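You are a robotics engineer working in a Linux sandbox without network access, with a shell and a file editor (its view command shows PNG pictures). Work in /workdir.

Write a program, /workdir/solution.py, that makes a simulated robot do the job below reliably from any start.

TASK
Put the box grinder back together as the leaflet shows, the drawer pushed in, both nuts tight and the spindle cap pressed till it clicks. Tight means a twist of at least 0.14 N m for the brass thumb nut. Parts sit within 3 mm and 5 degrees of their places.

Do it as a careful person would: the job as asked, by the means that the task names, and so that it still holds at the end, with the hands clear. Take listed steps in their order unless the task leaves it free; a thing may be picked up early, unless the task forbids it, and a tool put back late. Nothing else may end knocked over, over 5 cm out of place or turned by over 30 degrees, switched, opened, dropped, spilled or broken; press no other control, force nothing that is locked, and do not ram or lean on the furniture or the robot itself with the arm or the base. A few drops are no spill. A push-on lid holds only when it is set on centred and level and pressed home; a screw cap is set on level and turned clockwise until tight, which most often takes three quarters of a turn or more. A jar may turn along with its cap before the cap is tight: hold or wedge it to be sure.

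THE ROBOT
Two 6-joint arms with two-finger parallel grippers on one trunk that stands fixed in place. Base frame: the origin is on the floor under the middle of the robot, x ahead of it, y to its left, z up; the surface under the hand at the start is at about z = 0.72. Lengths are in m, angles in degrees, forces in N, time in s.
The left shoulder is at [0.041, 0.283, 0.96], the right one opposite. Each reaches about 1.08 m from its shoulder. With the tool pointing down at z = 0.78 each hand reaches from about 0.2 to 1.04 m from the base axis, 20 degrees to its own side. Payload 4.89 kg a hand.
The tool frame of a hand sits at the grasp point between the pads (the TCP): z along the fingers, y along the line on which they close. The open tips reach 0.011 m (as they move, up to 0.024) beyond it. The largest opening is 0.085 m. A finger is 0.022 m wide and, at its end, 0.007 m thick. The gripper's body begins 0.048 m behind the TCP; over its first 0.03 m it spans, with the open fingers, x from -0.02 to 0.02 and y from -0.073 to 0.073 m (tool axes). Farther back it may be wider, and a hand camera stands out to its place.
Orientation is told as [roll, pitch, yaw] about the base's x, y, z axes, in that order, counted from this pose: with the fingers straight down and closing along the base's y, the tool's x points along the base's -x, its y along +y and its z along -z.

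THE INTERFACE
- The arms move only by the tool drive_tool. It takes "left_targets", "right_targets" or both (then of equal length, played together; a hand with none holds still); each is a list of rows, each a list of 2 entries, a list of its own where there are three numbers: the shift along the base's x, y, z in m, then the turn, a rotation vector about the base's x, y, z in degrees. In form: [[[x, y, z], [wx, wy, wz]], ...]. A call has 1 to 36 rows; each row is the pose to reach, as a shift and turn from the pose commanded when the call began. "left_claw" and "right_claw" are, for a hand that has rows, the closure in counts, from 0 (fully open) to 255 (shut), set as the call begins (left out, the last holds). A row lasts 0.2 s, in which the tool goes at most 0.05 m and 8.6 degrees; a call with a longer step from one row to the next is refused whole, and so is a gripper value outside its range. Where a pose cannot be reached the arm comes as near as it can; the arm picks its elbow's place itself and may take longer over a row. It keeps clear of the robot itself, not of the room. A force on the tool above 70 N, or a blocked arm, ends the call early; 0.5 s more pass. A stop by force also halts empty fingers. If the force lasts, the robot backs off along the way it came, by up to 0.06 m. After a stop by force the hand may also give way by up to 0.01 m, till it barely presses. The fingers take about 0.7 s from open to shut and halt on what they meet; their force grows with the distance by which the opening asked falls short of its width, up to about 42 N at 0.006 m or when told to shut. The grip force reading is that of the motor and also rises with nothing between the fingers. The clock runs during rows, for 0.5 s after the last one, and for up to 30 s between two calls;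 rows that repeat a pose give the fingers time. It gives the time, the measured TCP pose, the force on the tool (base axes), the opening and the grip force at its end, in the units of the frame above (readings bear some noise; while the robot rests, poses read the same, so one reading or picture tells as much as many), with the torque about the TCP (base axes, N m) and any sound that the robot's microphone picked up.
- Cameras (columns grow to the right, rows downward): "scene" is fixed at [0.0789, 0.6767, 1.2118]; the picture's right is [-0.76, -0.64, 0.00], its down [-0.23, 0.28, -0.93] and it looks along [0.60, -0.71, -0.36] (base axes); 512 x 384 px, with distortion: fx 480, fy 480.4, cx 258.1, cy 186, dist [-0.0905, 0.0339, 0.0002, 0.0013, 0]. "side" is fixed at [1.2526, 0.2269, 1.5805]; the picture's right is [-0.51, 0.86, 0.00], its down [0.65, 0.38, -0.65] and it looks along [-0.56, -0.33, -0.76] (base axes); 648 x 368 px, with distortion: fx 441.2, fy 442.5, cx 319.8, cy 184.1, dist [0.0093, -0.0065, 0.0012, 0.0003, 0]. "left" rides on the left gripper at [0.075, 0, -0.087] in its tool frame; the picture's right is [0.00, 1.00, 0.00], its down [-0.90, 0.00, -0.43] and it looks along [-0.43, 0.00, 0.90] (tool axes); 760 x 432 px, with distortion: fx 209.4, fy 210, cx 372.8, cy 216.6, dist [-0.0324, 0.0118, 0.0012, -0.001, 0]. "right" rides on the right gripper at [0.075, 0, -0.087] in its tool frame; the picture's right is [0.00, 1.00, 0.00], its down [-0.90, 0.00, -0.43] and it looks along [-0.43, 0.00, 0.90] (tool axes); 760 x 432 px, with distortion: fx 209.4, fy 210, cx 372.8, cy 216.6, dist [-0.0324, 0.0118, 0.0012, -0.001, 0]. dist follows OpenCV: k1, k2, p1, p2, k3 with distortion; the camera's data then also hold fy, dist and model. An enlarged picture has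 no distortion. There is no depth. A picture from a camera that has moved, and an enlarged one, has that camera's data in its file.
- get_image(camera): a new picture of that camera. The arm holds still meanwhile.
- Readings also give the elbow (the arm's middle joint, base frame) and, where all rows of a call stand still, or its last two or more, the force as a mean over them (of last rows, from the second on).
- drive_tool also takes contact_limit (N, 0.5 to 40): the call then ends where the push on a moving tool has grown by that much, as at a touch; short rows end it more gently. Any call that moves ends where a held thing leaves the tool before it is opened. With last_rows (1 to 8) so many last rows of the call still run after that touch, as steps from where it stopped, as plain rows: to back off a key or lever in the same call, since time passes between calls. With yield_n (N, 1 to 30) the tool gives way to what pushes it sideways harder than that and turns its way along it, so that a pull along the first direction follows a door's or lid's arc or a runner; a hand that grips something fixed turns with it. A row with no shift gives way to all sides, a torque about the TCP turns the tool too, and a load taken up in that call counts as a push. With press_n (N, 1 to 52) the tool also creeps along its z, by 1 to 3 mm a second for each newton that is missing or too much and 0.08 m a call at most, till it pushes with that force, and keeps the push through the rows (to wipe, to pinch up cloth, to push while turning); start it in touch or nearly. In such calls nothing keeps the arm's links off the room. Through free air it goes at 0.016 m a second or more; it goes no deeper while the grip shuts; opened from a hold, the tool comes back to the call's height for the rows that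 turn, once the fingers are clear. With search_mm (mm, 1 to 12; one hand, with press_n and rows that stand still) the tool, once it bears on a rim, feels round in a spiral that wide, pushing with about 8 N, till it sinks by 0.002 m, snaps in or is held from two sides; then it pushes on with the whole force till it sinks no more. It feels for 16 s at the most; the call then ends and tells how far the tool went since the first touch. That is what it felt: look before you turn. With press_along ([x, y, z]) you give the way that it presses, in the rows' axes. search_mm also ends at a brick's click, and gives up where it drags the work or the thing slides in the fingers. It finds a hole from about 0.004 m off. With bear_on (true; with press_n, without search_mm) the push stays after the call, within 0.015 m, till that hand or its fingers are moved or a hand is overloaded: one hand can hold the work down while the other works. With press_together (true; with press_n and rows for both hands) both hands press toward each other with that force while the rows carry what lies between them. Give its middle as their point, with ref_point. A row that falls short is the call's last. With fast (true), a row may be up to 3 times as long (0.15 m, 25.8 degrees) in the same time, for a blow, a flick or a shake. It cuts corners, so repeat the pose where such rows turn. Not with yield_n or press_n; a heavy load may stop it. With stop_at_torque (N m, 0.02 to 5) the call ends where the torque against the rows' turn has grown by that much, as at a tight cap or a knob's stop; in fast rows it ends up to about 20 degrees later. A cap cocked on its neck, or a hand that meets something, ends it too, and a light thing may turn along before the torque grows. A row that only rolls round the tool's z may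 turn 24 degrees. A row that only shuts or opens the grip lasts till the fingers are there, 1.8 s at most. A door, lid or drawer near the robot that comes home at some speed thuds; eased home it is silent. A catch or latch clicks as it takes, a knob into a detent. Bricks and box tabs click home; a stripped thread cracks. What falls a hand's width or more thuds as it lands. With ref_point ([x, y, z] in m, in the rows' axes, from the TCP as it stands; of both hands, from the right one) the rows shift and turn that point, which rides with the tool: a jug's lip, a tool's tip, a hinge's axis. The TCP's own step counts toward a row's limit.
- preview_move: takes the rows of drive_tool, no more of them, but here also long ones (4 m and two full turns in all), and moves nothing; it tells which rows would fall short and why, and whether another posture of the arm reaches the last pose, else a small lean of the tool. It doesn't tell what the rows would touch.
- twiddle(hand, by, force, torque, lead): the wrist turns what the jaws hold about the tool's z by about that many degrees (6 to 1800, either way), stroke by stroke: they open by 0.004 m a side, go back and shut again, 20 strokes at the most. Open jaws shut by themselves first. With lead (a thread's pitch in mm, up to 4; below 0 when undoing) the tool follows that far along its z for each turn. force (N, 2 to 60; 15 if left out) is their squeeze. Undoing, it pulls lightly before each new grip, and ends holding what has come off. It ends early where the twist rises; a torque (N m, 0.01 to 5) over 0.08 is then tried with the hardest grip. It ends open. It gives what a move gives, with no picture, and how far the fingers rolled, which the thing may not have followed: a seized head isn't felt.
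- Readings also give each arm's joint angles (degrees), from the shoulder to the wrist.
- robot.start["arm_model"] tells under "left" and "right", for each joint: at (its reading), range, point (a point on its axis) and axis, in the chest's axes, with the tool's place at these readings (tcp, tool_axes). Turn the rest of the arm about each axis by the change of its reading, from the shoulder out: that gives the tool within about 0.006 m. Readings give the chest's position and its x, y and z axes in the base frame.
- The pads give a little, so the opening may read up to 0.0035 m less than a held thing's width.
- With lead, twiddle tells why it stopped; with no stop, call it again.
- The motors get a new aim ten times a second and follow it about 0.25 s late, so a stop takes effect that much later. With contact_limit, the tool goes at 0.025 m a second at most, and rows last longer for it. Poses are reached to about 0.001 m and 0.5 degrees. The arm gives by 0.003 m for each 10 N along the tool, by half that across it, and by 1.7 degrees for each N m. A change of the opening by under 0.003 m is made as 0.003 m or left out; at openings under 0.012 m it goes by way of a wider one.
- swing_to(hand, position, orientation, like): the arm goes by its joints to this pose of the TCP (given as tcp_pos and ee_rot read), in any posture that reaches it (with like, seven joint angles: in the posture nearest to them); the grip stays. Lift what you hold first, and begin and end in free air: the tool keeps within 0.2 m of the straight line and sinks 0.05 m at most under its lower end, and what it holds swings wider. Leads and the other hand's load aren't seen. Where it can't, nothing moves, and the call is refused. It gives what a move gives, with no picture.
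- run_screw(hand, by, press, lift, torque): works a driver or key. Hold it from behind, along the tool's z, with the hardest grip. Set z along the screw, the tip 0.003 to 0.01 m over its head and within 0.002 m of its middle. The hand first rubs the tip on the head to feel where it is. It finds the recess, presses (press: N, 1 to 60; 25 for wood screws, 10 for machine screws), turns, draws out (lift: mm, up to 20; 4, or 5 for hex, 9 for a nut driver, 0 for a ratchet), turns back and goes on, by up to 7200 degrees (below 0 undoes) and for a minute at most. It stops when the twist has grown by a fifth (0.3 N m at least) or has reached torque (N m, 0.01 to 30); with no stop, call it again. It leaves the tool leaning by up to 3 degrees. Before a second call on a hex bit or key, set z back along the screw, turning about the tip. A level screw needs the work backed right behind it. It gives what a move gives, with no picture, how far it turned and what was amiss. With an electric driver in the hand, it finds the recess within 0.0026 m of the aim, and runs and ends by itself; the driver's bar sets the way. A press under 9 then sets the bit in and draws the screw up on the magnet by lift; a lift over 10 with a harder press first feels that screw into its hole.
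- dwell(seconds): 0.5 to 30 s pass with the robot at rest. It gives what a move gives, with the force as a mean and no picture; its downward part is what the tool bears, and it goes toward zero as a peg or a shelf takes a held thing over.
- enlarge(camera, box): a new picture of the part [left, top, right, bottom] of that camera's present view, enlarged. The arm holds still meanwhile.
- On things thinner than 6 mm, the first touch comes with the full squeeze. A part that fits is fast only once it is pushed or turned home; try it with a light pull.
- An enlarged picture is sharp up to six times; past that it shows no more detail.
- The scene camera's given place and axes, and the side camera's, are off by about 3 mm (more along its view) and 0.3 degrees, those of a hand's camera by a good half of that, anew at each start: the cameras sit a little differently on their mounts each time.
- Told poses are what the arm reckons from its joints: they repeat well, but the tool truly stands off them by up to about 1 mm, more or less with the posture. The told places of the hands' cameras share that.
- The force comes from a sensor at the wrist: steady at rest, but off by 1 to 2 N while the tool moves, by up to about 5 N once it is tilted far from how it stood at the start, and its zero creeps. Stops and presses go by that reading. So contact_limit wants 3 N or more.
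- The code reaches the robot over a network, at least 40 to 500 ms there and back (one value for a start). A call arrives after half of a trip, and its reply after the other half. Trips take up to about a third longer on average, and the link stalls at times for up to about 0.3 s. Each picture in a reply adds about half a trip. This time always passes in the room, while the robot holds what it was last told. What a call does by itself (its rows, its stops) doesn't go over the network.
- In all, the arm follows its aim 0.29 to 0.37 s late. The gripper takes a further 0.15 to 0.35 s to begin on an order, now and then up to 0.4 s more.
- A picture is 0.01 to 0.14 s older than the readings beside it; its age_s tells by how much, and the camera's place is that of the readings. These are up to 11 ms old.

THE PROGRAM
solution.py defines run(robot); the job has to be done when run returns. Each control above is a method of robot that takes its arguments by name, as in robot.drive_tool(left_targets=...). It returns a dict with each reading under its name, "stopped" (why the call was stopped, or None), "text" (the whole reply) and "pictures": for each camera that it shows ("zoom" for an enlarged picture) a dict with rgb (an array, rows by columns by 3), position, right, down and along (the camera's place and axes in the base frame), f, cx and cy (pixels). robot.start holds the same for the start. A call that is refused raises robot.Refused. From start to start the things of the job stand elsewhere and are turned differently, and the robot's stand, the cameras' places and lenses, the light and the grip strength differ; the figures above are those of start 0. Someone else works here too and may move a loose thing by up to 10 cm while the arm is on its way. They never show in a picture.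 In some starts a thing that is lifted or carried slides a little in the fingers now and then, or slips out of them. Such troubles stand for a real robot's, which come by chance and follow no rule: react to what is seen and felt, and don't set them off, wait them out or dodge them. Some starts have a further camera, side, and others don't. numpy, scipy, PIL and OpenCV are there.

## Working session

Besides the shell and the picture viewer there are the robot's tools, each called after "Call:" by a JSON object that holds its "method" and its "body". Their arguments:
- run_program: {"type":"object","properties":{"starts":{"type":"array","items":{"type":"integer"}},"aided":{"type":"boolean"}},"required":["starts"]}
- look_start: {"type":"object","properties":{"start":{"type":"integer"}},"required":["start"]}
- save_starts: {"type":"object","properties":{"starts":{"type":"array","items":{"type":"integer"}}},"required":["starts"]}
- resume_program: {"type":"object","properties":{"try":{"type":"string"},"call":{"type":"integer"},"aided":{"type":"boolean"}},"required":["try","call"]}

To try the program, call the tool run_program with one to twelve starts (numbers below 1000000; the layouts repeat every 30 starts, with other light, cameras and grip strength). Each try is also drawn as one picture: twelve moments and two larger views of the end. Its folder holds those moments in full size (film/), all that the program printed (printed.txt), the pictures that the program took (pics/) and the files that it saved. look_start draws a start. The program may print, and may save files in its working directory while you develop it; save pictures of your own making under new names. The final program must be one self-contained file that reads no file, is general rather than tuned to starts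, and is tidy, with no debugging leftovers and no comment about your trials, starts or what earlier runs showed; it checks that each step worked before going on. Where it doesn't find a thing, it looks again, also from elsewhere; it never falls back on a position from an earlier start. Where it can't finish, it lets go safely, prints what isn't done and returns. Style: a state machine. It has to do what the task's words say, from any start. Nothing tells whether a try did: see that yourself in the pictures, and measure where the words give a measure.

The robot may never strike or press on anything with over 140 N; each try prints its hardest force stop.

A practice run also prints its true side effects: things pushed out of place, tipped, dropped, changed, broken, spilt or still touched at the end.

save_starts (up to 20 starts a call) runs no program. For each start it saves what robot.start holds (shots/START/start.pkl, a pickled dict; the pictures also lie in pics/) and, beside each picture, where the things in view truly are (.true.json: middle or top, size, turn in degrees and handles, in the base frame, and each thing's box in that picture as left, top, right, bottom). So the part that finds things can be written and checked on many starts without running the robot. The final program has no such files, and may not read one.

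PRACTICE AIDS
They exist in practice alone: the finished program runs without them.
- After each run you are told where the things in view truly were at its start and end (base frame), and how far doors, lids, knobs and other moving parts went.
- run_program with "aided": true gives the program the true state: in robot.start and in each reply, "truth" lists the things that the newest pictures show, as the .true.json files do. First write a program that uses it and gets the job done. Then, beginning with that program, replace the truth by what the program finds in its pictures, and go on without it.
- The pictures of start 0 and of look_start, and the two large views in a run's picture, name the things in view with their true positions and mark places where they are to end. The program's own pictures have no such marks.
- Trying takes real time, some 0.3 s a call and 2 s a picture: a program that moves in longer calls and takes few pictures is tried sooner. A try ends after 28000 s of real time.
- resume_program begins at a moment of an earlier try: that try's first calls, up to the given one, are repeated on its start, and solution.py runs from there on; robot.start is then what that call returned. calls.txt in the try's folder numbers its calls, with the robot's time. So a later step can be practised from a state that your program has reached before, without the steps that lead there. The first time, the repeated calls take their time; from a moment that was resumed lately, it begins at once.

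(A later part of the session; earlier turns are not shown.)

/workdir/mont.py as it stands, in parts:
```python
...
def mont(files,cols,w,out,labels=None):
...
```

View /workdir/v/a.png

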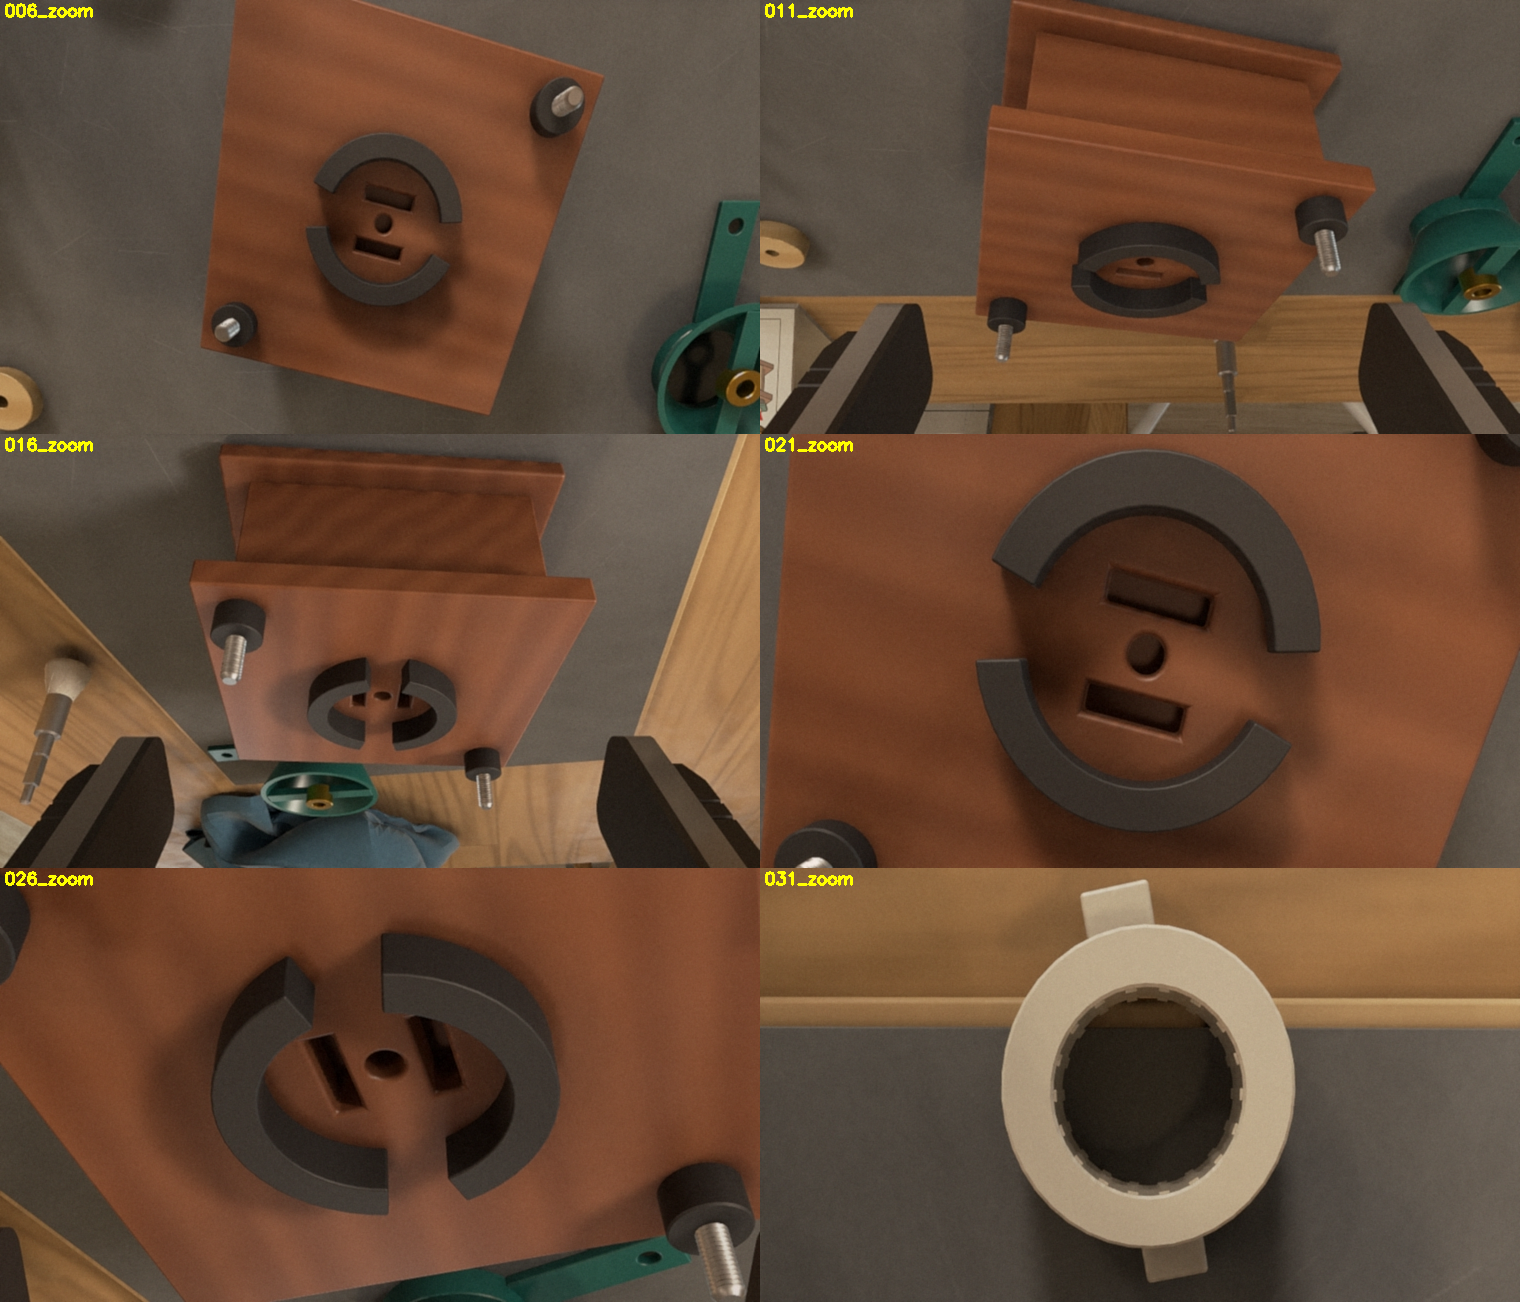

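View /workdir/v/b.png

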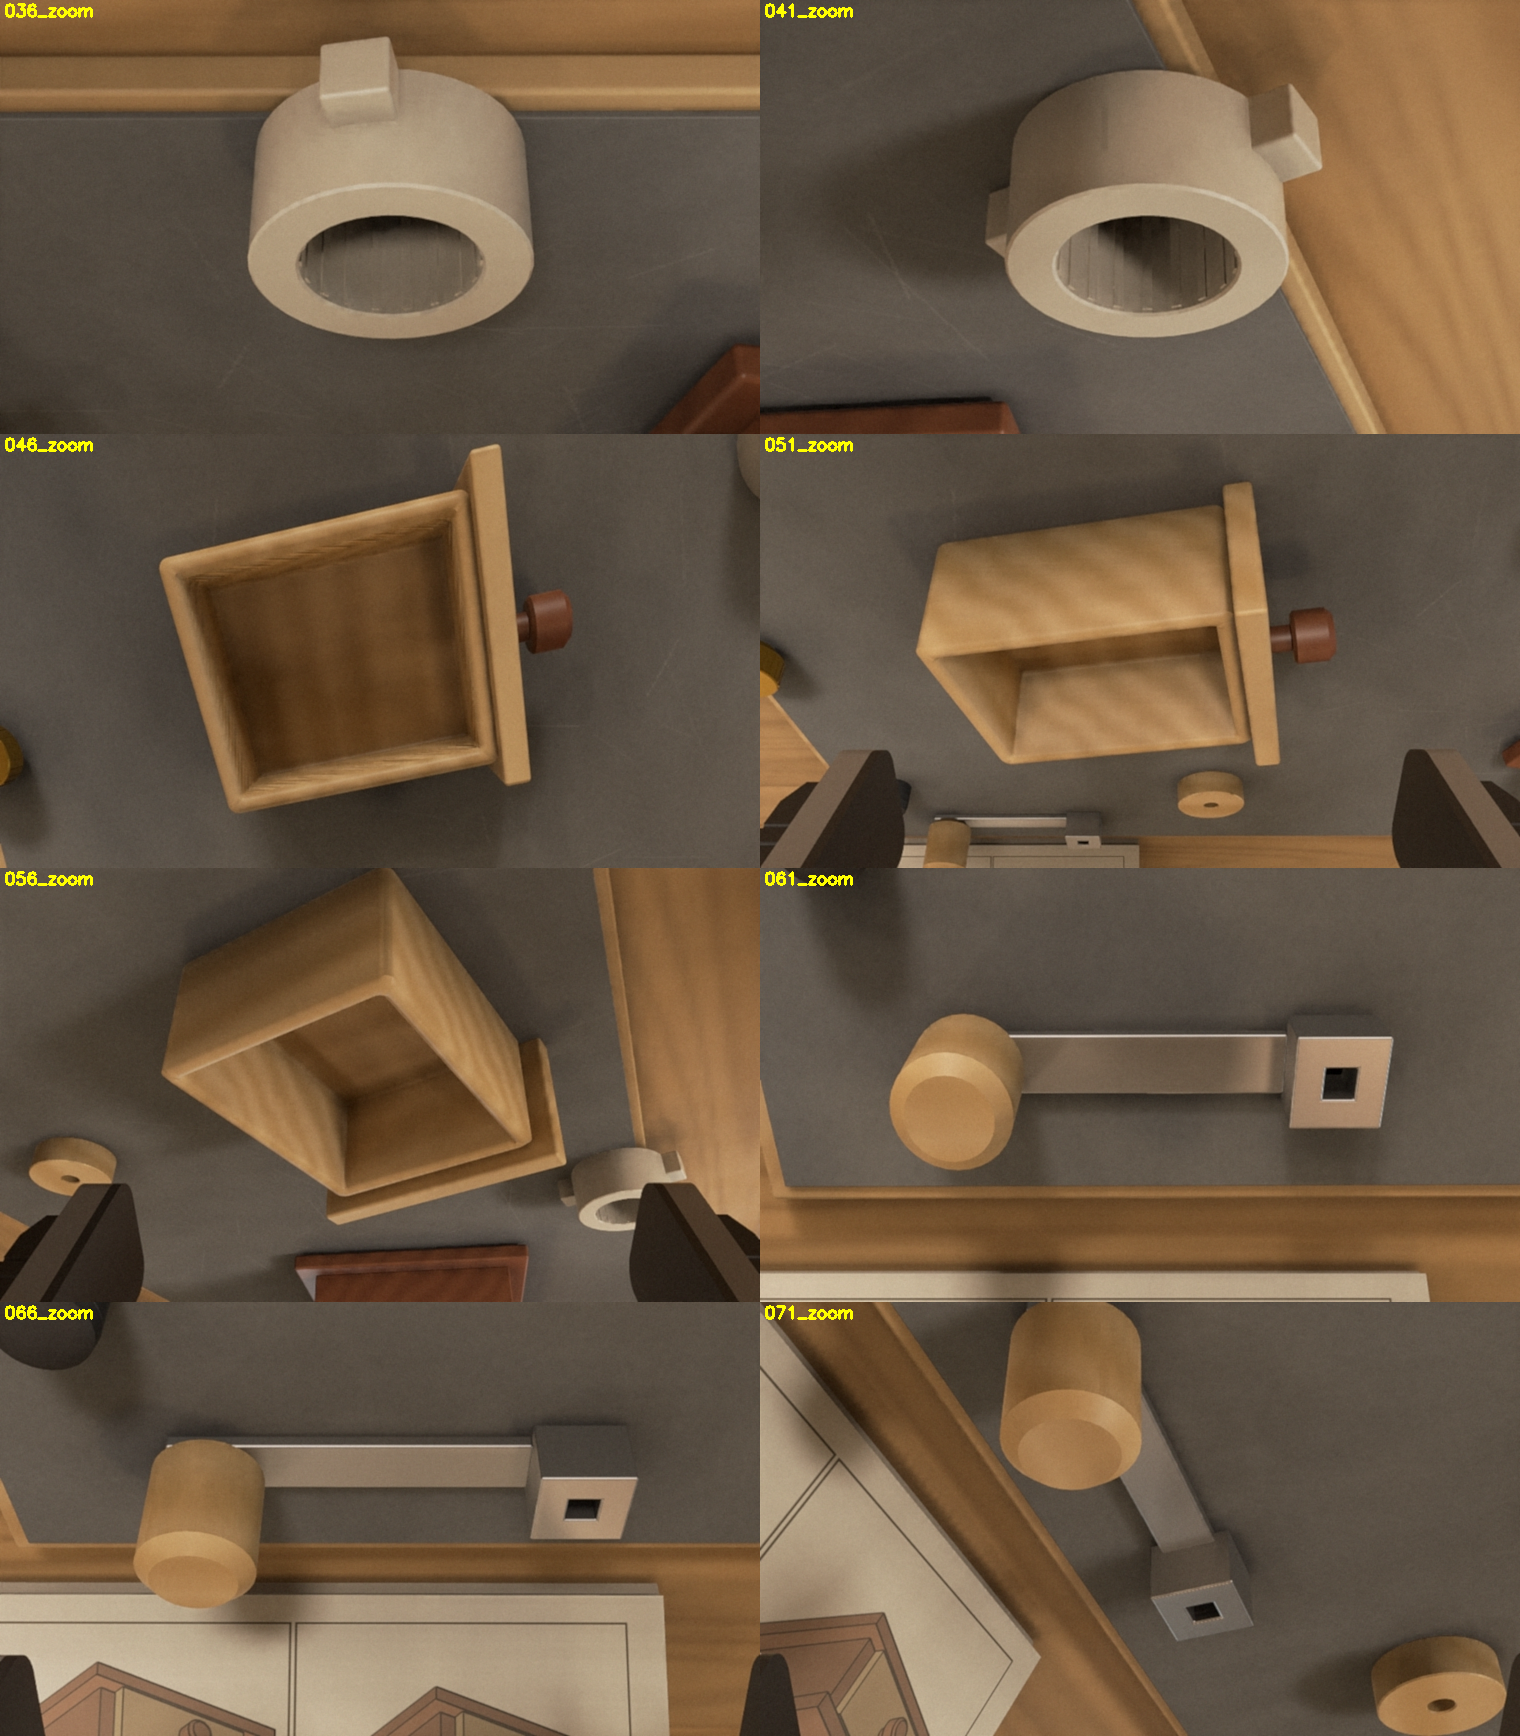

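View /workdir/v/c.png

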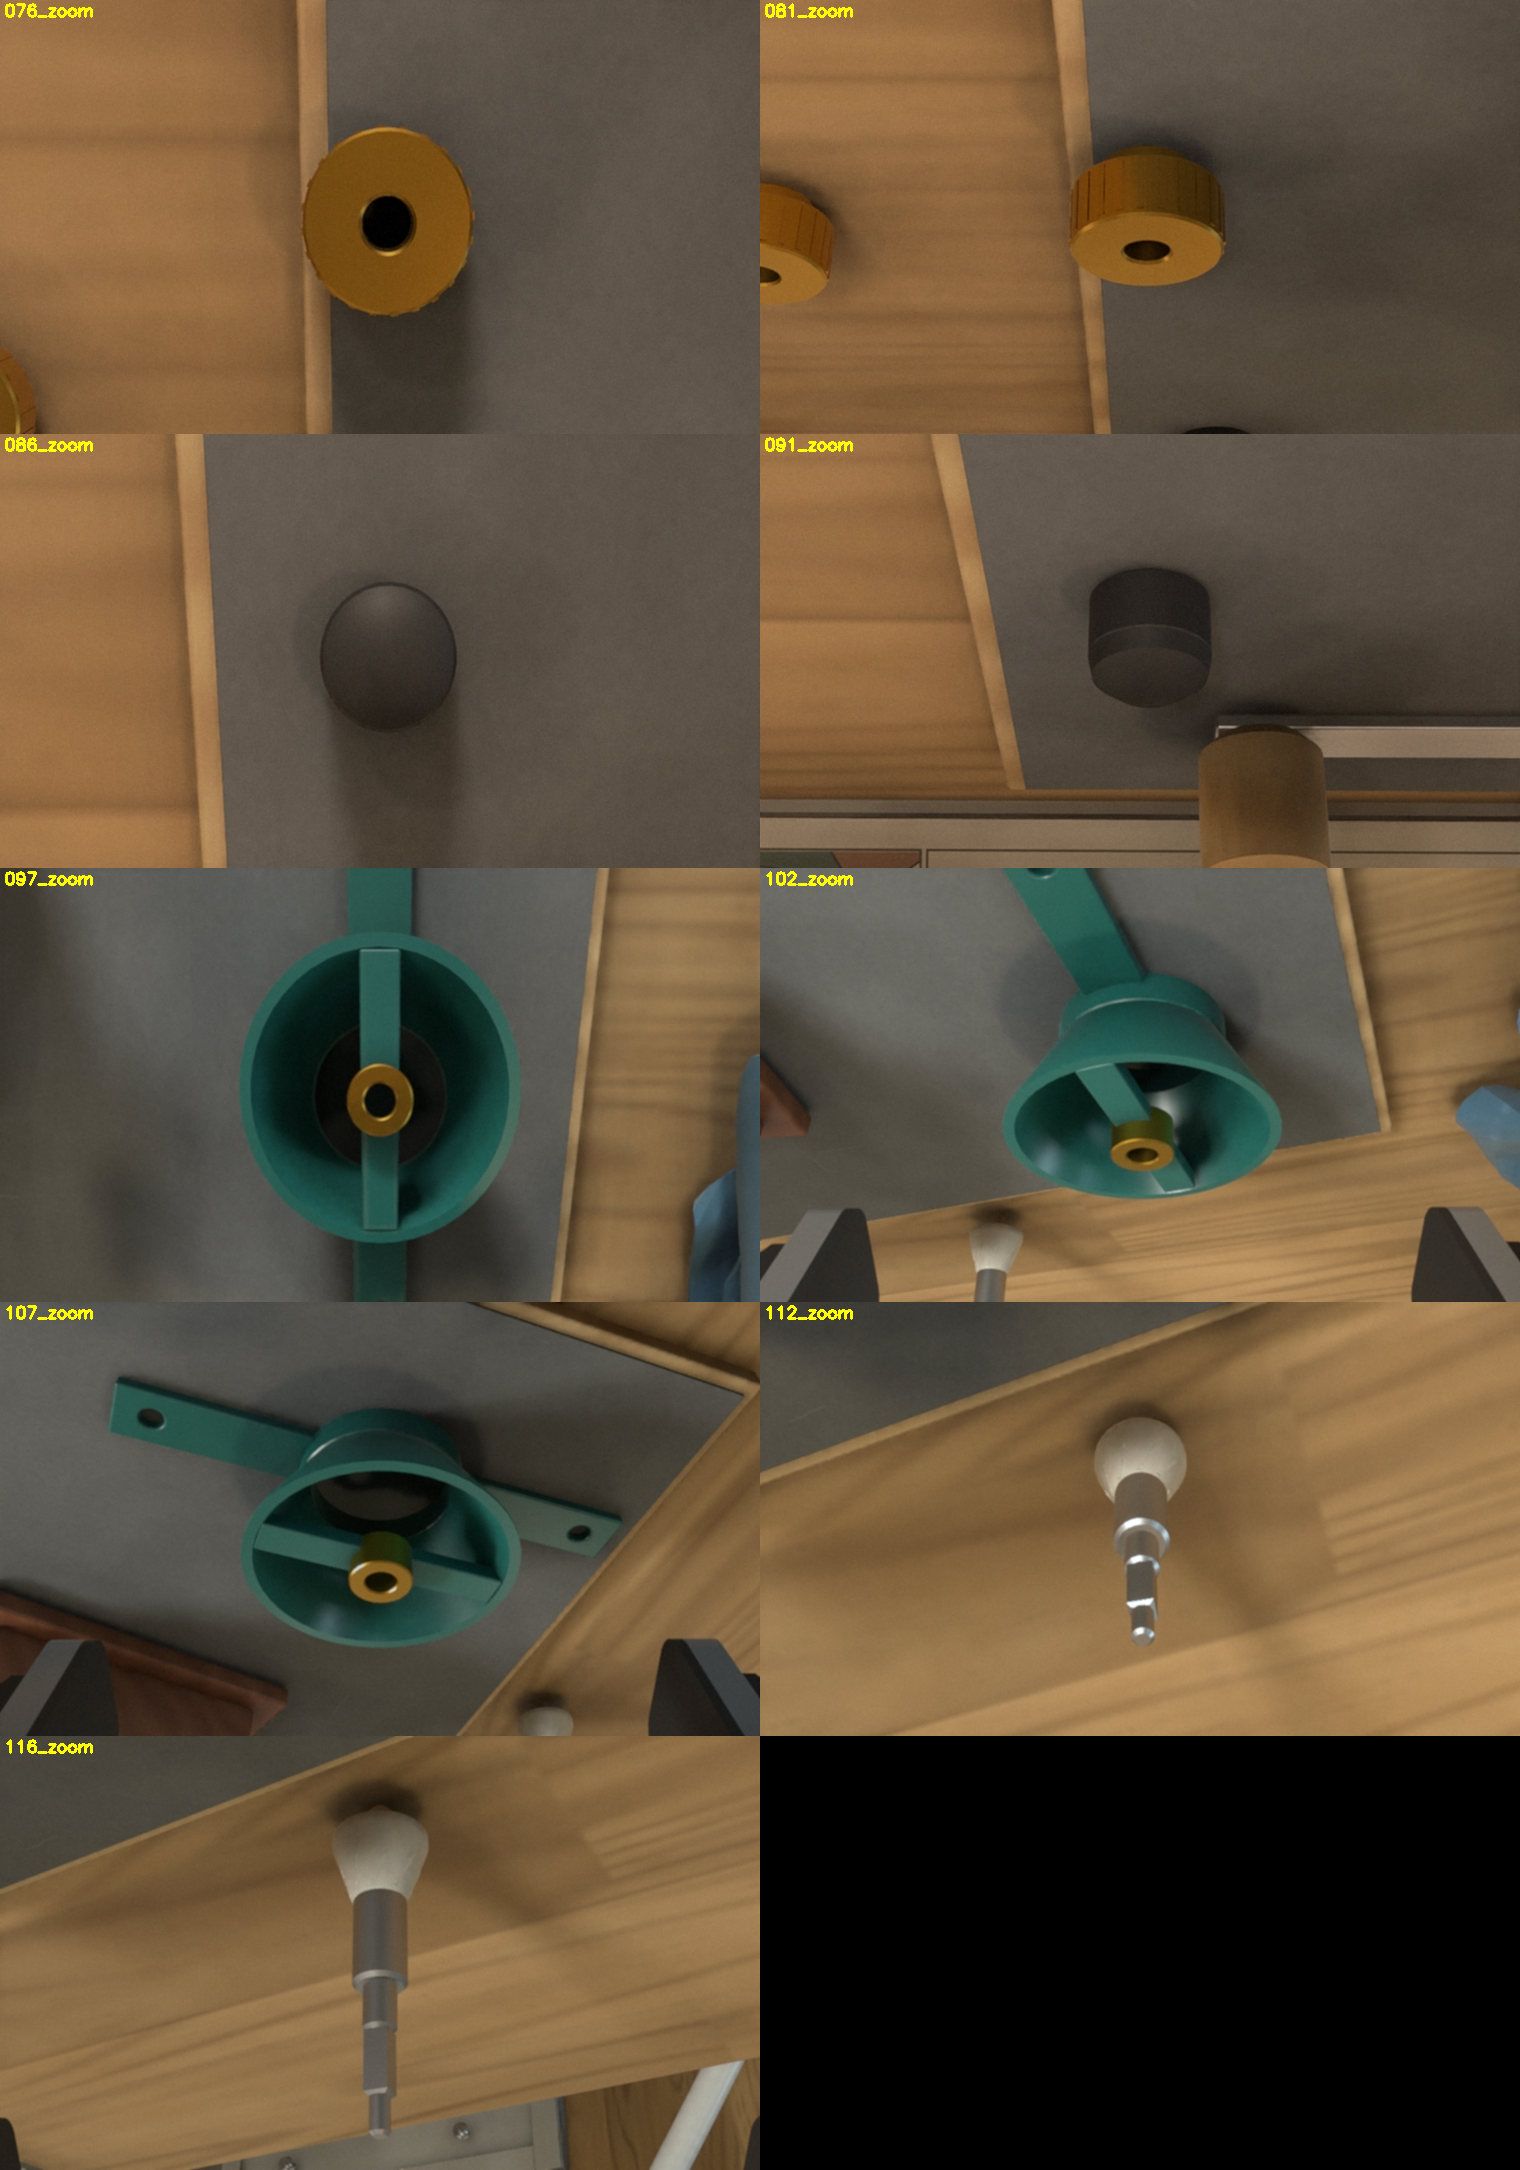

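```bash
cd /workdir; cat > exp/tri.py <<'E'
import pickle,numpy as np
np.set_printoptions(precision=1,suppress=True,linewidth=150)
L=pickle.load(open('runs/006_start9/log.pkl','rb'))
def ray(i,u,v):
    z=L[i]; d=z['right']*(u-z['cx'])/z['f']+z['down']*(v-z['cy'])/z['f']+z['along']; return z['position'],d/np.linalg.norm(d)
def tri(*obs):
    A=np.zeros((3,3));b=np.zeros(3)
    for o in obs:
        p,d=ray(*o); P=np.eye(3)-np.outer(d,d); A+=P;b+=P@p
    return np.linalg.solve(A,b)
def atz(i,u,v,z):
    p,d=ray(i,u,v); return p+d*(z-p[2])/d[2]
def onvert(i,u,v,xy):
    p,d=ray(i,u,v); t=(np.array(xy[:2])-p[:2])@d[:2]/(d[:2]@d[:2]); return p+d*t
def loc(P,c,yaw):
    a=np.radians(yaw); R=np.array([[np.cos(a),-np.sin(a),0],[np.sin(a),np.cos(a),0],[0,0,1]]); return (P-np.array(c))@R*1000
if __name__=='__main__':
    B=lambda P:loc(P,[.755,.007,.729],76)
    a=tri((0,602,77),(1,614,189)); print('cornerA',B(a), 'under',B(onvert(1,609,168,a)),'base top',B(onvert(1,580,70,a)),'base bot',B(onvert(1,577,54,a)))
    print('cornerB',B(tri((0,202,346),(1,216,312),(2,596,167))))
    print('body foot',B(atz(1,276,34,.737)),B(atz(1,548,81,.737)),B(atz(2,249,49,.737)),B(atz(2,533,61,.737)))
    print('studA top',B(tri((0,574,100),(1,570,271))),'boss',B(tri((0,560,105),(1,565,231))))
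    print('hole',B(tri((3,386,220),(4,384,196))))
    print('collar',B(tri((3,559,217),(4,388,346))),B(tri((3,510,217),(4,388,316))),B(tri((3,233,125),(4,381,104))),B(tri((3,217,227),(4,290,90))))
    for q in [(559,217),(510,217),(233,125),(272,149),(217,227),(262,227),(530,314),(494,292)]: print(B(atz(3,*q,.807)),end='')
    print();print([B(atz(3,*q,.797)) for q in [(352,129),(460,158),(451,194),(344,166),(326,245),(429,272),(422,305),(319,281),(366,220),(406,220)]])
    G=lambda P:loc(P,[.628,-.101,.729],-169)
    print('ring',[G(atz(5,*q,.749)) for q in [(242,215),(534,215),(293,222),(484,222)]],'lug',G(tri((5,321,26),(6,322,97))),G(tri((5,387,12),(6,393,90))),G(atz(6,320,47,.729)))
    D=lambda P:loc(P,[.691,-.228,.729],-169)
    print('drawer',D(tri((8,160,128),(9,157,217))),D(tri((8,232,378),(9,248,330))),D(tri((8,499,11),(9,505,176))),D(tri((8,530,349),(9,519,329))),D(tri((8,473,15),(9,476,178))),D(atz(8,463,57,.770)),D(atz(8,182,150,.770)),D(atz(9,180,110,.729)),D(atz(9,491,49,.729)),[D(atz(8,*q,.751)) for q in[(573,185),(527,160),(530,218),(520,182),(520,207)]])
    C=lambda P:loc(P,[.883,-.297,.729],-90)
    print('crank',C(tri((11,633,170),(12,636,176))),C(tri((11,530,259),(12,529,235))),C(tri((11,567,199),(12,568,198))),C(tri((11,598,232),(12,598,218))),C(tri((11,190,250),(12,193,280))),C(atz(12,628,124,.729)),C(atz(12,168,143,.732)),C(atz(12,300,184,.732)),[C(atz(11,*q,.758)) for q in[(130,240),(262,240),(146,252),(235,252)]])
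    N=lambda P:loc(P,[.722,-.368,.729],0)
    print('nut',[N(atz(14,*q,.743)) for q in[(304,222),(472,222),(361,222),(414,222)]], N(onvert(15,385,152,[.711,-.368])),N(atz(15,385,146,.729)))
    K=lambda P:loc(P,[.84,-.352,.729],0)
    print('cap',[K(onvert(17,390,v,[.831,-.352])) for v in(134,190,213)],K(onvert(17,390,273,[.84,-.352])))
    H=lambda P:loc(P,[.825,.175,.729],0)
    print('hop',H(tri((18,380,232),(19,382,286),(20,380,280))),[H(atz(18,*q,.766)) for q in[(240,220),(520,220),(252,220),(508,220),(360,82),(400,82),(364,361)]],[H(atz(18,*q,.773)) for q in[(347,232),(413,232),(365,232),(396,232)]],[H(atz(20,*q,.732)) for q in[(151,116),(579,231),(108,130),(118,80),(137,116),(165,116)]],H(atz(19,385,105,.729)),H(atz(18,315,228,.739)))
    S=lambda P:loc(P,[.942,.062,.72],0)
    for v,w in[(70,0),(108,97),(155,53),(246,55),(250,35),(290,33),(358,33),(360,22),(400,21)]:
        P=onvert(22,380,v,[.942,.062]); dz=(P-L[22]['position'])@L[22]['along']; print(S(P),round(w*dz/L[22]['f']*1000,1))
E
python3 exp/tri.py | sed 's/array//g'
```

```text
cornerA [61.3 62.2 65.5] under [61.4 62.3 56.8] base top [60.7 61.7  9.3] base bot [61.1 62.   0.7]
cornerB [-67.5  -1.5  97.9]
body foot [-51.2  49.7   8. ] [52.4 52.7  8. ] [-50.1 -51.3   8. ] [-52.2  52.9   8. ]
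studA top [48.6 48.4 90. ] boss [48.6 49.4 75.5]
hole [ 0.6  0.8 65. ]
collar [24.2  1.6 80.3] [17.8  1.5 78.1] [-26.    8.   74.6] [-26.8  -6.6  67.2]
[27.1  8.1 78. ][19.5  6.2 78. ][-25.4   8.   78. ][-19.    6.3  78. ][-25.3  -6.6  78. ][-18.4  -4.8  78. ][27.1 -6.8 78. ][20.3 -5.  78. ]
[([-8. , 12.6, 68. ]), ([10.1, 12.9, 68. ]), ([10.2,  7.4, 68. ]), ([-8.1,  7.1, 68. ]), ([-8.3, -5.3, 68. ]), ([ 9.8, -5.1, 68. ]), ([ 10.1, -10.5,  68. ]), ([ -8.2, -11.1,  68. ]), ([-2.6,  0.1, 68. ]), ([ 3.9,  1.8, 68. ])]
ring [([ 5.3, 17.9, 20. ]), ([ -2. , -20.4,  20. ]), ([ 3.2, 11.4, 20. ]), ([ -1.6, -13.7,  20. ])] lug [25.9  3.1  8. ] [25.7 -6.   8.2] [26.6  3.1  0. ]
drawer [34.9 53.9 37.6] [-33.9  53.6  37.8] [ 41.9 -37.9  42.8] [-41.6 -38.1  42.2] [ 42.4 -31.3  42.8] [ 34.6 -28.3  41. ] [28.5 49.  41. ] [35.9 53.2  0. ] [ 42.1 -38.2   0. ] [([ -0. , -59.3,  22. ]), ([  9.2, -46.2,  22. ]), ([ -6.5, -45.7,  22. ]), ([  3.8, -43.6,  22. ]), ([ -2.9, -43. ,  22. ])]
crank [-46.3  -9.1  12. ] [-28.8   8.3  11.8] [-34.5  -4.   12.8] [-41.3   2.7  12.1] [33.7 -0.7 29.4] [-46.3 -10.5   0. ] [40.4 -8.3  3. ] [16.3  3.3  3. ] [([44.1, -2.4, 29. ]), ([21. , -2.4, 29. ]), ([41.6, -0.2, 29. ]), ([25.9, -0.2, 29. ])]
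nut [([-0.5, -9.7, 14. ]), ([-0.5, 11.6, 14. ]), ([-0.5, -2.5, 14. ]), ([-0.5,  4.3, 14. ])] [-11.    0.3   2.2] [-9.1  0.3  0. ]
cap [([-9. ,  0.8, -1.4]), ([-9. ,  0.8,  7.9]), ([-9. ,  0.8, 11.6])] [-0.   0.9 16.1]
hop [ 0.8 -0.2 43.3] [([ -1.4, -36.7,  37. ]), ([-1.3, 37. , 37. ]), ([ -1.4, -33.5,  37. ]), ([-1.3, 33.9, 37. ]), ([-31.8,  -4.7,  37. ]), ([-31.8,   5.1,  37. ]), ([35. , -4.5, 37. ])] [([ 1.4, -8.3, 44. ]), ([ 1.5,  8.6, 44. ]), ([ 1.4, -3.7, 44. ]), ([ 1.4,  4.3, 44. ])] [([-67.2,  -1.6,   3. ]), ([68. , -1.4,  3. ]), ([-77.9, -10.8,   3. ]), ([-77.2,   7.7,   3. ]), ([-70.8,  -2.9,   3. ]), ([-63.5,  -0.2,   3. ])] [-21.2   8.5   0. ] [  0.8 -19.4  10. ]
[-0.2 -0.3 -0.4] 0.0
[-0.1 -0.2 11.3] 23.9
[-0.1 -0.1 25.2] 12.7
[-0.  -0.  49.9] 12.5
[ 0.  0. 51.] 8.0
[ 0.   0.1 61. ] 7.4
[ 0.1  0.2 77.3] 7.1
[ 0.1  0.2 77.7] 4.7
[ 0.1  0.2 86.7] 4.4
```

```bash
cd /workdir; cat > src/a_geom.py <<'E'
import itertools

import cv2
import numpy as np
from scipy.spatial.transform import Rotation

MM = 1e-3
X, Y, Z = np.eye(3)


# ---------------------------------------------------------------- poses (4 x 4 matrices)

def unit(v):
    v = np.asarray(v, float)
    return v / np.maximum(np.linalg.norm(v, axis=-1, keepdims=True), 1e-12)


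def turn(vector):
    """Rotation matrix of a rotation vector in degrees."""
    return cv2.Rodrigues(np.radians(np.asarray(vector, float)))[0]


def turn_of(R):
    """Rotation vector, in degrees, of a rotation matrix."""
    return np.degrees(Rotation.from_matrix(R[:3, :3]).as_rotvec())


def turn_between(a, b):
    """The shortest rotation that takes direction a to direction b."""
    axis = np.cross(a, b)
    if np.linalg.norm(axis) < 1e-9:
        return np.eye(3) if a @ b > 0 else turn(180 * unit(np.cross(a, [.6, .7, .1])))
    return turn(unit(axis) * angle(a, b))


def angle(a, b):
    return float(np.degrees(np.arctan2(np.linalg.norm(np.cross(a, b)), np.dot(a, b))))


def heading(v):
    return float(np.degrees(np.arctan2(v[1], v[0])))


def wrap(a, period=360):
    return (a + period / 2) % period - period / 2


def pose(p=(0, 0, 0), R=None):
    T = np.eye(4)
    T[:3, 3] = p
    if R is not None:
        T[:3, :3] = R
    return T


def inv(T):
    return pose(-T[:3, :3].T @ T[:3, 3], T[:3, :3].T)


def apply(T, points):
    return np.asarray(points, float) @ T[:3, :3].T + T[:3, 3]


def shifted(T, shift):
    return pose(T[:3, 3] + shift, T[:3, :3])


def turned(T, R, pivot):
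    return pose(pivot + R @ (T[:3, 3] - pivot), R @ T[:3, :3])


# ---------------------------------------------------------------- solid shapes

class Shape:
    """A rigid body of blocks and turned pieces. It is described in mm and answers in m."""

    def __init__(self, spacing=2.0):
        self.spacing = spacing
        self.blocks, self.block_stuff = [], []      # corners lo, hi
        self.bands, self.band_stuff = [], []        # cone surfaces: origin, axis, r0, h0, r1, h1, gap
        self.turned = []                            # origin, axis, profile
        self.lines = []                             # points, tangents, outward directions

    def _steps(self, length):
        n = max(2, int(round(length / self.spacing)))
        return (np.arange(n) + .5) / n

    def line(self, a, b, out=(0, 0, 1), count=None):
        a, b = np.array(a, float), np.array(b, float)
        s = self._steps(np.linalg.norm(b - a))[:, None]
        self.lines.append(np.hstack([(a + s * (b - a)) * MM, 0 * s + unit(b - a), 0 * s + unit(out)]))
        return self

    def circle(self, at, r, axis=Z, out=(0, 1), gap=0):
        e1, e2 = self._across(axis)
        a = 2 * np.pi * self._steps(max(2 * np.pi * r, 10 * self.spacing))[:, None]
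        a = a[np.abs(np.cos(a[:, 0])) <= np.cos(np.radians(gap))]
        radial = np.cos(a) * e1 + np.sin(a) * e2
        self.lines.append(np.hstack([(np.array(at) + r * radial) * MM, np.cross(axis, radial),
                                     unit(out[0] * radial + out[1] * axis)]))
        return self

    def rectangle(self, x0, x1, y0, y1, z, up=1):
        corners = [(x0, y0, z), (x1, y0, z), (x1, y1, z), (x0, y1, z)]
        for i in range(4):
            self.line(corners[i - 1], corners[i], (0, 0, up))
        return self

    def block(self, stuff, x0, x1, y0, y1, z0, z1, edges=True, bevel=0.0):
        ends = np.sort([[x0, y0, z0], [x1, y1, z1]], axis=0).astype(float)
        self.blocks.append(ends * MM)
        self.block_stuff.append(stuff)
        if edges:
            for k, (i, j) in itertools.product(range(3), itertools.product((0, 1), repeat=2)):
                a, out = ends[0].copy(), np.zeros(3)
                for axis, side in (((k + 1) % 3, i), ((k + 2) % 3, j)):
                    out[axis] = 2 * side - 1
                    a[axis] = ends[side, axis]
                b = a.copy()
                b[k] = ends[1, k]
                self.line(a, b, out)
        return self

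    def lathe(self, stuff, profile, at=(0, 0, 0), axis=Z, gap=0, smooth=()):
        """Turn a profile of (radius, height), running out along the bottom and back in along the top.
        gap cuts two opposite sectors out; smooth lists the corners that show no edge."""
        profile, at = np.array(profile, float), np.array(at, float)
        self.turned.append((at * MM, axis, profile * MM))
        step = np.roll(profile, -1, 0) - profile
        normal = unit(step[:, ::-1] * [1, -1])
        for i, (r, h) in enumerate(profile):
            r1, h1 = profile[(i + 1) % len(profile)]
            if r > 0 or r1 > 0:
                self.bands.append([*(at * MM), *axis, r * MM, h * MM, r1 * MM, h1 * MM, np.cos(np.radians(gap))])
                self.band_stuff.append(stuff)
            if r > 0 and i not in smooth:
                self.circle(at + h * axis, r, axis, normal[i] + normal[i - 1], gap)
            for a in (gap, -gap, 180 + gap, 180 - gap) if gap else ():
                radial = turn(a * axis) @ self._across(axis)[0]
                self.line(at + r * radial + h * axis, at + r1 * radial + h1 * axis,
                          normal[i, 0] * radial + normal[i, 1] * axis)
        return self

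    def rod(self, stuff, r, h0, h1, at=(0, 0, 0), axis=Z):
        return self.lathe(stuff, [(0, h0), (r, h0), (r, h1), (0, h1)], at, axis)

    @staticmethod
    def _across(axis):
        e1 = X if abs(axis[0]) < .9 else Y
        return e1, np.cross(axis, e1)

    def done(self):
        self.blocks = np.array(self.blocks).reshape(-1, 2, 3)
        self.bands = np.array(self.bands).reshape(-1, 11)
        self.lines = np.vstack(self.lines) if self.lines else np.zeros((0, 9))
        self.stuff = np.array(self.block_stuff + self.band_stuff)
        hull = [np.array(list(itertools.product(*b.T))) for b in self.blocks]
        a = np.radians(np.arange(0, 360, 15))[:, None]
        for at, axis, profile in self.turned:
            e1, e2 = self._across(axis)
            hull += [at + h * axis + r * (np.cos(a) * e1 + np.sin(a) * e2) for r, h in profile if r > 0]
        self.hull = np.vstack(hull)
        self.middle = (self.hull.min(0) + self.hull.max(0)) / 2
        self.radius = np.linalg.norm(self.hull - self.middle, axis=1).max()
        return self

    def cast(self, start, way):
        """For rays (start, unit way): the distance to each surface of the shape, inf where it is missed."""
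        start, way = start[:, None], way[:, None]
        found = []
        with np.errstate(all='ignore'):
            if len(self.blocks):
                a, b = (self.blocks[:, 0] - start) / way, (self.blocks[:, 1] - start) / way
                near, far = np.minimum(a, b).max(2), np.maximum(a, b).min(2)
                found.append(np.where((far > near) & (far > 0), np.maximum(near, 0), np.inf))
            if len(self.bands):
                axis, (r0, h0, r1, h1, gap) = self.bands[:, 3:6], self.bands[:, 6:].T
                o = start - self.bands[:, :3]
                oh, wh = (o * axis).sum(2), (way * axis).sum(2)
                oo, ow, ww = (o * o).sum(2) - oh * oh, (o * way).sum(2) - oh * wh, 1 - wh * wh
                flat = np.abs(h1 - h0) < 1e-7
                slope = (r1 - r0) / np.where(flat, 1, h1 - h0)
                ro, rw = r0 + slope * (oh - h0), slope * wh
                a, b = ww - rw * rw, ow - ro * rw
                root = np.sqrt(b * b - a * (oo - ro * ro))
                best = np.full(oh.shape, np.inf)
                for sign in (-1, 1):
                    t = np.where(flat, (h0 - oh) / wh, (sign * root - b) / a)
                    r = np.sqrt(np.abs(oo + 2 * ow * t + ww * t * t))
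                    s = np.where(flat, (r - r0) / (r1 - r0), (oh + wh * t - h0) / (h1 - h0))
                    hit = (t > 0) & (s >= 0) & (s <= 1) & ((gap == 1) | (np.abs(o[..., 0] + way[..., 0] * t) <= gap * r))
                    best = np.where(hit, np.minimum(best, t), best)
                found.append(best)
        return np.hstack(found)

    def hides(self, points, eye):
        """Which of these points lie behind the shape as seen from the eye."""
        way = eye - points
        length = np.linalg.norm(way, axis=1)
        way /= length[:, None]
        near = np.linalg.norm(np.cross(self.middle - points, way), axis=1) < self.radius
        hidden = np.zeros(len(points), bool)
        if near.any():
            hidden[near] = self.cast(points[near], way[near]).min(1) < length[near]
        return hidden

    def outline(self, eye):
        """The lines along which the round surfaces turn away from the eye."""
        found = []
        for band in self.bands:
            at, axis, (r0, h0, r1, h1, gap) = band[:3], band[3:6], band[6:]
            length = np.hypot(r1 - r0, h1 - h0)
            if h1 - h0 < 1e-7 or length < .6 * self.spacing * MM:
                continue
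            nr, nh = (h1 - h0) / length, (r0 - r1) / length
            height = (eye - at) @ axis
            e1 = eye - at - height * axis
            off = np.linalg.norm(e1)
            reach = nr * r0 + nh * (h0 - height)
            if abs(reach) >= nr * off:
                continue
            e1, c = e1 / off, reach / (nr * off)
            e2 = np.array([axis[1] * e1[2] - axis[2] * e1[1], axis[2] * e1[0] - axis[0] * e1[2],
                           axis[0] * e1[1] - axis[1] * e1[0]])
            s = self._steps(length / MM)[:, None]
            for sign in (-1, 1):
                radial = c * e1 + sign * np.sqrt(1 - c * c) * e2
                if gap == 1 or abs(radial[0]) <= gap:
                    step = (r1 - r0) * radial + (h1 - h0) * axis
                    found.append(np.hstack([at + r0 * radial + h0 * axis + s * step, 0 * s + step / length,
                                            0 * s + nr * radial + nh * axis]))
        return found

    def edges(self, eye, most=None):
        """Points and tangents of the edges that an eye (in the shape's frame) sees."""
        lines = np.vstack([self.lines] + self.outline(eye))
        if most and len(lines) > most:
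            lines = lines[np.linspace(0, len(lines) - 1, most).astype(int)]
        way = unit(eye - lines[:, :3])
        seen = ~self.hides(lines[:, :3] + .15 * MM * lines[:, 6:] + .5 * MM * way, eye)
        seen &= np.abs((way * lines[:, 3:6]).sum(1)) < .97
        return lines[seen, :3], lines[seen, 3:6]

    def distance(self, points):
        """Signed distance of points to the shape."""
        best = np.full(len(points), np.inf)
        for lo, hi in self.blocks:
            d = np.maximum(lo - points, points - hi)
            best = np.minimum(best, np.linalg.norm(np.maximum(d, 0), axis=1) + np.minimum(d.max(1), 0))
        for at, axis, profile in self.turned:
            h = (points - at) @ axis
            q = np.stack([np.linalg.norm(points - at - h[:, None] * axis, axis=1), h], 1)[:, None] - profile
            step = np.roll(profile, -1, 0) - profile
            s = np.clip((q * step).sum(2) / (step * step).sum(1), 0, 1)
            gap = np.linalg.norm(q - s[..., None] * step, axis=2)
            gap[:, (profile[:, 0] == 0) & (step[:, 0] == 0)] = np.inf
            with np.errstate(all='ignore'):
                along = q[..., 1] / step[:, 1]
                crossings = ((q[..., 1] >= 0) != (q[..., 1] >= step[:, 1])) & (along * step[:, 0] > q[..., 0])
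            best = np.minimum(best, gap.min(1) * np.where(crossings.sum(1) % 2, -1, 1))
        return best
E
cat > exp/meas.py <<'E'
import sys,pickle; sys.path.insert(0,'src')
from a_geom import *
np.set_printoptions(precision=2,suppress=True,linewidth=170)
class V:
    def __init__(s,z):
        s.z=z; s.T=pose(z['position'],np.stack([z['right'],z['down'],z['along']],1))
        u,_,vt=np.linalg.svd(s.T[:3,:3]); s.T[:3,:3]=u@vt
        s.f=z['f']; s.c=np.array([z['cx'],z['cy']]); s.rgb=z['rgb']
        s.im=cv2.GaussianBlur(np.log(z['rgb'].astype(np.float32)+12),(0,0),.8)
    def proj(s,P,T=None):
        q=apply(inv(s.T if T is None else T),P); return q[:,:2]/q[:,2:]*s.f+s.c
def match(v,uv,n,rng):
    k=np.arange(-rng-2,rng+2.1,.5); t=n[:,::-1]*[1,-1]
    acc=0
    for a in(-2,0,2):
        m=(uv[:,None]+k[None,:,None]*n[:,None]+a*t[:,None]).astype(np.float32)
        acc=acc+cv2.remap(v.im,m[...,0],m[...,1],cv2.INTER_LINEAR,borderMode=cv2.BORDER_REPLICATE)/3
    g=np.linalg.norm(acc[:,2:]-acc[:,:-2],axis=2); k=k[1:-1]
    pk=(g[:,1:-1]>=g[:,2:])&(g[:,1:-1]>g[:,:-2]); sc=np.where(pk,np.minimum(g[:,1:-1],.25)*np.exp(-.5*(k[1:-1]/(.5*rng))**2),0)
    j=sc.argmax(1)+1; i=np.arange(len(j)); a,b,c=g[i,j-1],g[i,j],g[i,j+1]
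    d=k[j]+.25*(a-c)/np.minimum(a-2*b+c,-1e-6)
    return d,np.clip((b-.02)/.08,0,1)*(sc.max(1)>0)
def ex(x): return pose(x[:3]*MM,turn(x[3:]))
def draw(v,items,T=None,scale=1):
    im=v.rgb[...,::-1].copy(); im=cv2.resize(im,None,fx=scale,fy=scale)
    T=v.T if T is None else T
    for sh,P in items:
        p,t=sh.edges(apply(inv(P),T[:3,3]))
        for u in v.proj(apply(P,p),T): cv2.circle(im,tuple(np.round(((u+.5)*scale-.5)*8).astype(int)),7,(255,255,0),-1,cv2.LINE_AA,3)
    return im
def fitdims(make,dims,free,P,views,rngs=(14,10,7,5,4,3,3),camprior=(.5,.1),poseprior=(3,3,.3,.3,.3,3),dimprior=2.):
    dims=dict(dims); C=[v.T.copy() for v in views]; nf=len(free); tot=np.zeros(nf+6+6*len(views))
    for rng in rngs:
        Js,rs,ws=[],[],[]
        sh=make(**dims); 
        pert=[make(**{**dims,k:dims[k]+.01}) for k in free]
        for vi,v in enumerate(views):
            eye=apply(inv(P),C[vi][:3,3])
            al=lambda s:np.vstack([s.lines]+s.outline(eye))
            L=al(sh); way=unit(eye-L[:,:3]); seen=~sh.hides(L[:,:3]+.15*MM*L[:,6:]+.5*MM*way,eye)&(np.abs((way*L[:,3:6]).sum(1))<.97)
            uv=v.proj(apply(P,L[:,:3]),C[vi]); seen&=(uv>5).all(1)&(uv<np.array(v.rgb.shape[1::-1])-5).all(1)
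            L=L[seen];uv=uv[seen]; t=unit(v.proj(apply(P,L[:,:3]+1e-4*L[:,3:6]),C[vi])-uv); n=t[:,::-1]*[1,-1]
            d,w=match(v,uv,n,rng); J=np.zeros((len(d),len(tot)))
            for j,s2 in enumerate(pert):
                L2=al(s2)
                if len(L2)==len(seen): J[:,j]=((v.proj(apply(P,L2[seen,:3]),C[vi])-uv)*n).sum(1)/.01
            for j in range(6):
                e=np.zeros(6);e[j]=.01
                J[:,nf+j]=((v.proj(apply(P@ex(e),L[:,:3]),C[vi])-uv)*n).sum(1)/.01
                J[:,nf+6+6*vi+j]=((v.proj(apply(P,L[:,:3]),C[vi]@ex(e))-uv)*n).sum(1)/.01
            Js.append(J);rs.append(d);ws.append(w)
        J,r,w=np.vstack(Js),np.hstack(rs),np.hstack(ws)
        pr=1/np.array([dimprior]*nf+list(poseprior)+([camprior[0]]*3+[camprior[1]]*3)*len(views))**2
        x=np.zeros(len(tot))
        for it in range(6):
            e=r-J@x; W=w/(1+(e/(rng/4))**2)/9
            x=np.linalg.solve(J.T@(J*W[:,None])+np.diag(pr),J.T@(W*r)-pr*tot)
        tot+=x
        for j,k in enumerate(free): dims[k]+=x[j]
        P=P@ex(x[nf:nf+6]); C=[c@ex(x[nf+6+6*i:nf+12+6*i]) for i,c in enumerate(C)]
    sd=np.sqrt(np.diag(np.linalg.inv(J.T@(J*W[:,None])+np.diag(pr))))
    print(' '.join(f'{k}={dims[k]:.2f}'+('?' if sd[j]>.5 else '') for j,k in enumerate(free)),'| pose',tot[nf:nf+6])
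    return dims,P,C
def box(a=62,zb=8,b=52,zt=58,top=66,s=48,rb=8.5,hb=76,rs=3,hs=92,ri=20.5,ro=27.5,hc=76,gap=15,rh=3.3,sx=9,s0=6,s1=12,ow=36,oh=50):
    S=Shape(2.5).block(0,-a,a,-a,a,0,zb).block(0,-a,a,-a,a,zt,top).block(0,-b,-ow,-b,b,zb,zt).block(0,ow,b,-b,b,zb,zt).block(0,-ow,ow,b-10,b,zb,zt,False).block(0,-ow,ow,-b,b,oh,zt)
    for k in(-1,1): S.rod(1,rb,top,hb,(k*s,k*s,0)).rod(2,rs,hb,hs,(k*s,k*s,0)).rectangle(-sx,sx,k*s0,k*s1,top)
    return S.lathe(1,[(ri,top),(ro,top),(ro,hc),(ri,hc)],gap=gap).circle((0,0,top),rh).done()
def ring(ri=12.8,ro=20,h=20,l=26,w=4.5,hl=8):
    return Shape(1.5).lathe(0,[(ri,0),(ro,0),(ro,h),(ri,h)]).block(0,19,l,-w,w,0,hl).block(0,-19,-l,-w,w,0,hl).done()
def drawer(w=35,back=54,fr=-31,t=4,h=39,fw=42,f0=-38,fh=43,kz=22,kr=8,k0=46,k1=59,sr=4,z0=0,fz=0):
    S=Shape(2.5).block(0,-w,w,fr,back,z0,4,False).block(0,-w,-w+t,fr,back,z0,h).block(0,w-t,w,fr,back,z0,h).block(0,-w,w,back-t,back,z0,h).block(0,-w,w,fr,fr+t,z0,h).block(0,-fw,fw,f0,fr,fz,fh)
    return S.lathe(1,[(0,-f0),(sr,-f0),(sr,k0),(kr,k0),(kr,k1-2),(kr-2,k1),(0,k1)],(0,0,kz),-Y).done()
def crank(a=9,hh=12,q=3.3,aw=6,az=3,ae=78,kx=72,kr=11,k0=4,k1=27,kt=30,ktr=8,a0=0):
    return Shape(1.5).block(0,-a,a,-a,a,0,hh).rectangle(-q,q,-q,q,hh).rectangle(-q,q,-q,q,0,-1).block(0,a,ae,-aw,aw,a0,az).lathe(1,[(0,k0),(kr,k0),(kr,k1),(ktr,kt),(0,kt)],(kx,0,0)).done()
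def nut(r=10.8,h=14,rh=3.3,rb=7,hb=4):
    return Shape(1.2).lathe(0,[(rh,0),(rb,0),(rb,hb),(r,hb),(r,h),(rh,h)]).done()
def cap(r=9,h1=9.5,r2=8.5,h2=13,h=16,rh=2.2):
    return Shape(1.2).lathe(0,[(rh,0),(r,0),(r,h1),(r2,h2),(4,h-.7),(0,h),(0,9),(rh,9)],smooth=(4,)).done()
def hopper(l=79,w=9,t=3,hx=68,hr=3.7,r0=23,h0=10,r1=37.5,h=37,ri=34,rt=19,bw=5,bh=37,br=8.5,bi=4.2,bt=44):
    S=Shape(2).block(0,r0-2,l,-w,w,0,t).block(0,2-r0,-l,-w,w,0,t).circle((hx,0,t),hr).circle((-hx,0,t),hr).lathe(0,[(rt,0),(r0,0),(r0,h0),(r1,h),(ri,h),(rt,h0)])
    return S.block(0,br-1,ri,-bw,bw,bh-5,bh).block(0,1-br,-ri,-bw,bw,bh-5,bh).lathe(1,[(bi,32),(br,32),(br,bt),(bi,bt)]).done()
def spindle(rp=2.5,h0=6,rc=12,h1=11,r2=7,h2=26,rs=6.3,h3=50,rj=3.9,h4=61,q=3,h5=77,rt=2.2,h6=87):
    return Shape(1.5).rod(0,rp,0,h0).lathe(1,[(0,h0),(rc,h0),(rc,h1),(r2,h2),(0,h2)]).lathe(0,[(0,h2),(rs,h2),(rs,h3),(rj,h3),(rj,h4),(0,h4)]).block(0,-q,q,-q,q,h4,h5).rod(0,rt,h5,h6).done()
def defaults(f):
    import inspect; return {k:p.default for k,p in inspect.signature(f).parameters.items()}
if __name__=='__main__':
    from mont import mont
    L=pickle.load(open('runs/006_start9/log.pkl','rb')); ims=[]
    for f,idx,P,fixed in [(box,[0,1,2,3,4],pose((.755,.007,.729),turn(76*Z)),'ow oh a'),(ring,[5,6,7],pose((.628,-.101,.729),turn(-169*Z)),''),
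        (drawer,[8,9,10],pose((.691,-.228,.729),turn(-169*Z))@pose((0,.003,0)),'fr'),(crank,[11,12,13],pose((.883,-.297,.729),turn(-90*Z))@pose((-.0375,0,0)),''),
        (nut,[14,15],pose((.722,-.368,.729)),''),(cap,[16,17],pose((.84,-.352,.729)),'rh'),(hopper,[18,19,20],pose((.825,.175,.729)),''),(spindle,[21,22],pose((.942,.062,.72),turn(81*Z)),'')]:
        vs=[V(L[i]) for i in idx]; d=defaults(f); print(f.__name__)
        _,P,C=fitdims(f,d,[],P,vs,(30,20,12,8),camprior=(1,.15))
        for v,c in zip(vs,C): v.T=c
        d,P,C=fitdims(f,d,[k for k in d if k not in fixed.split()],P,vs,camprior=(.5,.1))
        ims.append(draw(vs[1],[(f(**d),P)],C[1]))
    mont(ims,2,760,'v/a.png')
E
PYTHONPATH=. python3 exp/meas.py
```

```text
Traceback (most recent call last):
  File "/workdir/exp/meas.py", line 2, in <module>
    from a_geom import *
  File "/workdir/src/a_geom.py", line 3, in <module>
    import cv2
ModuleNotFoundError: No module named 'cv2'
```

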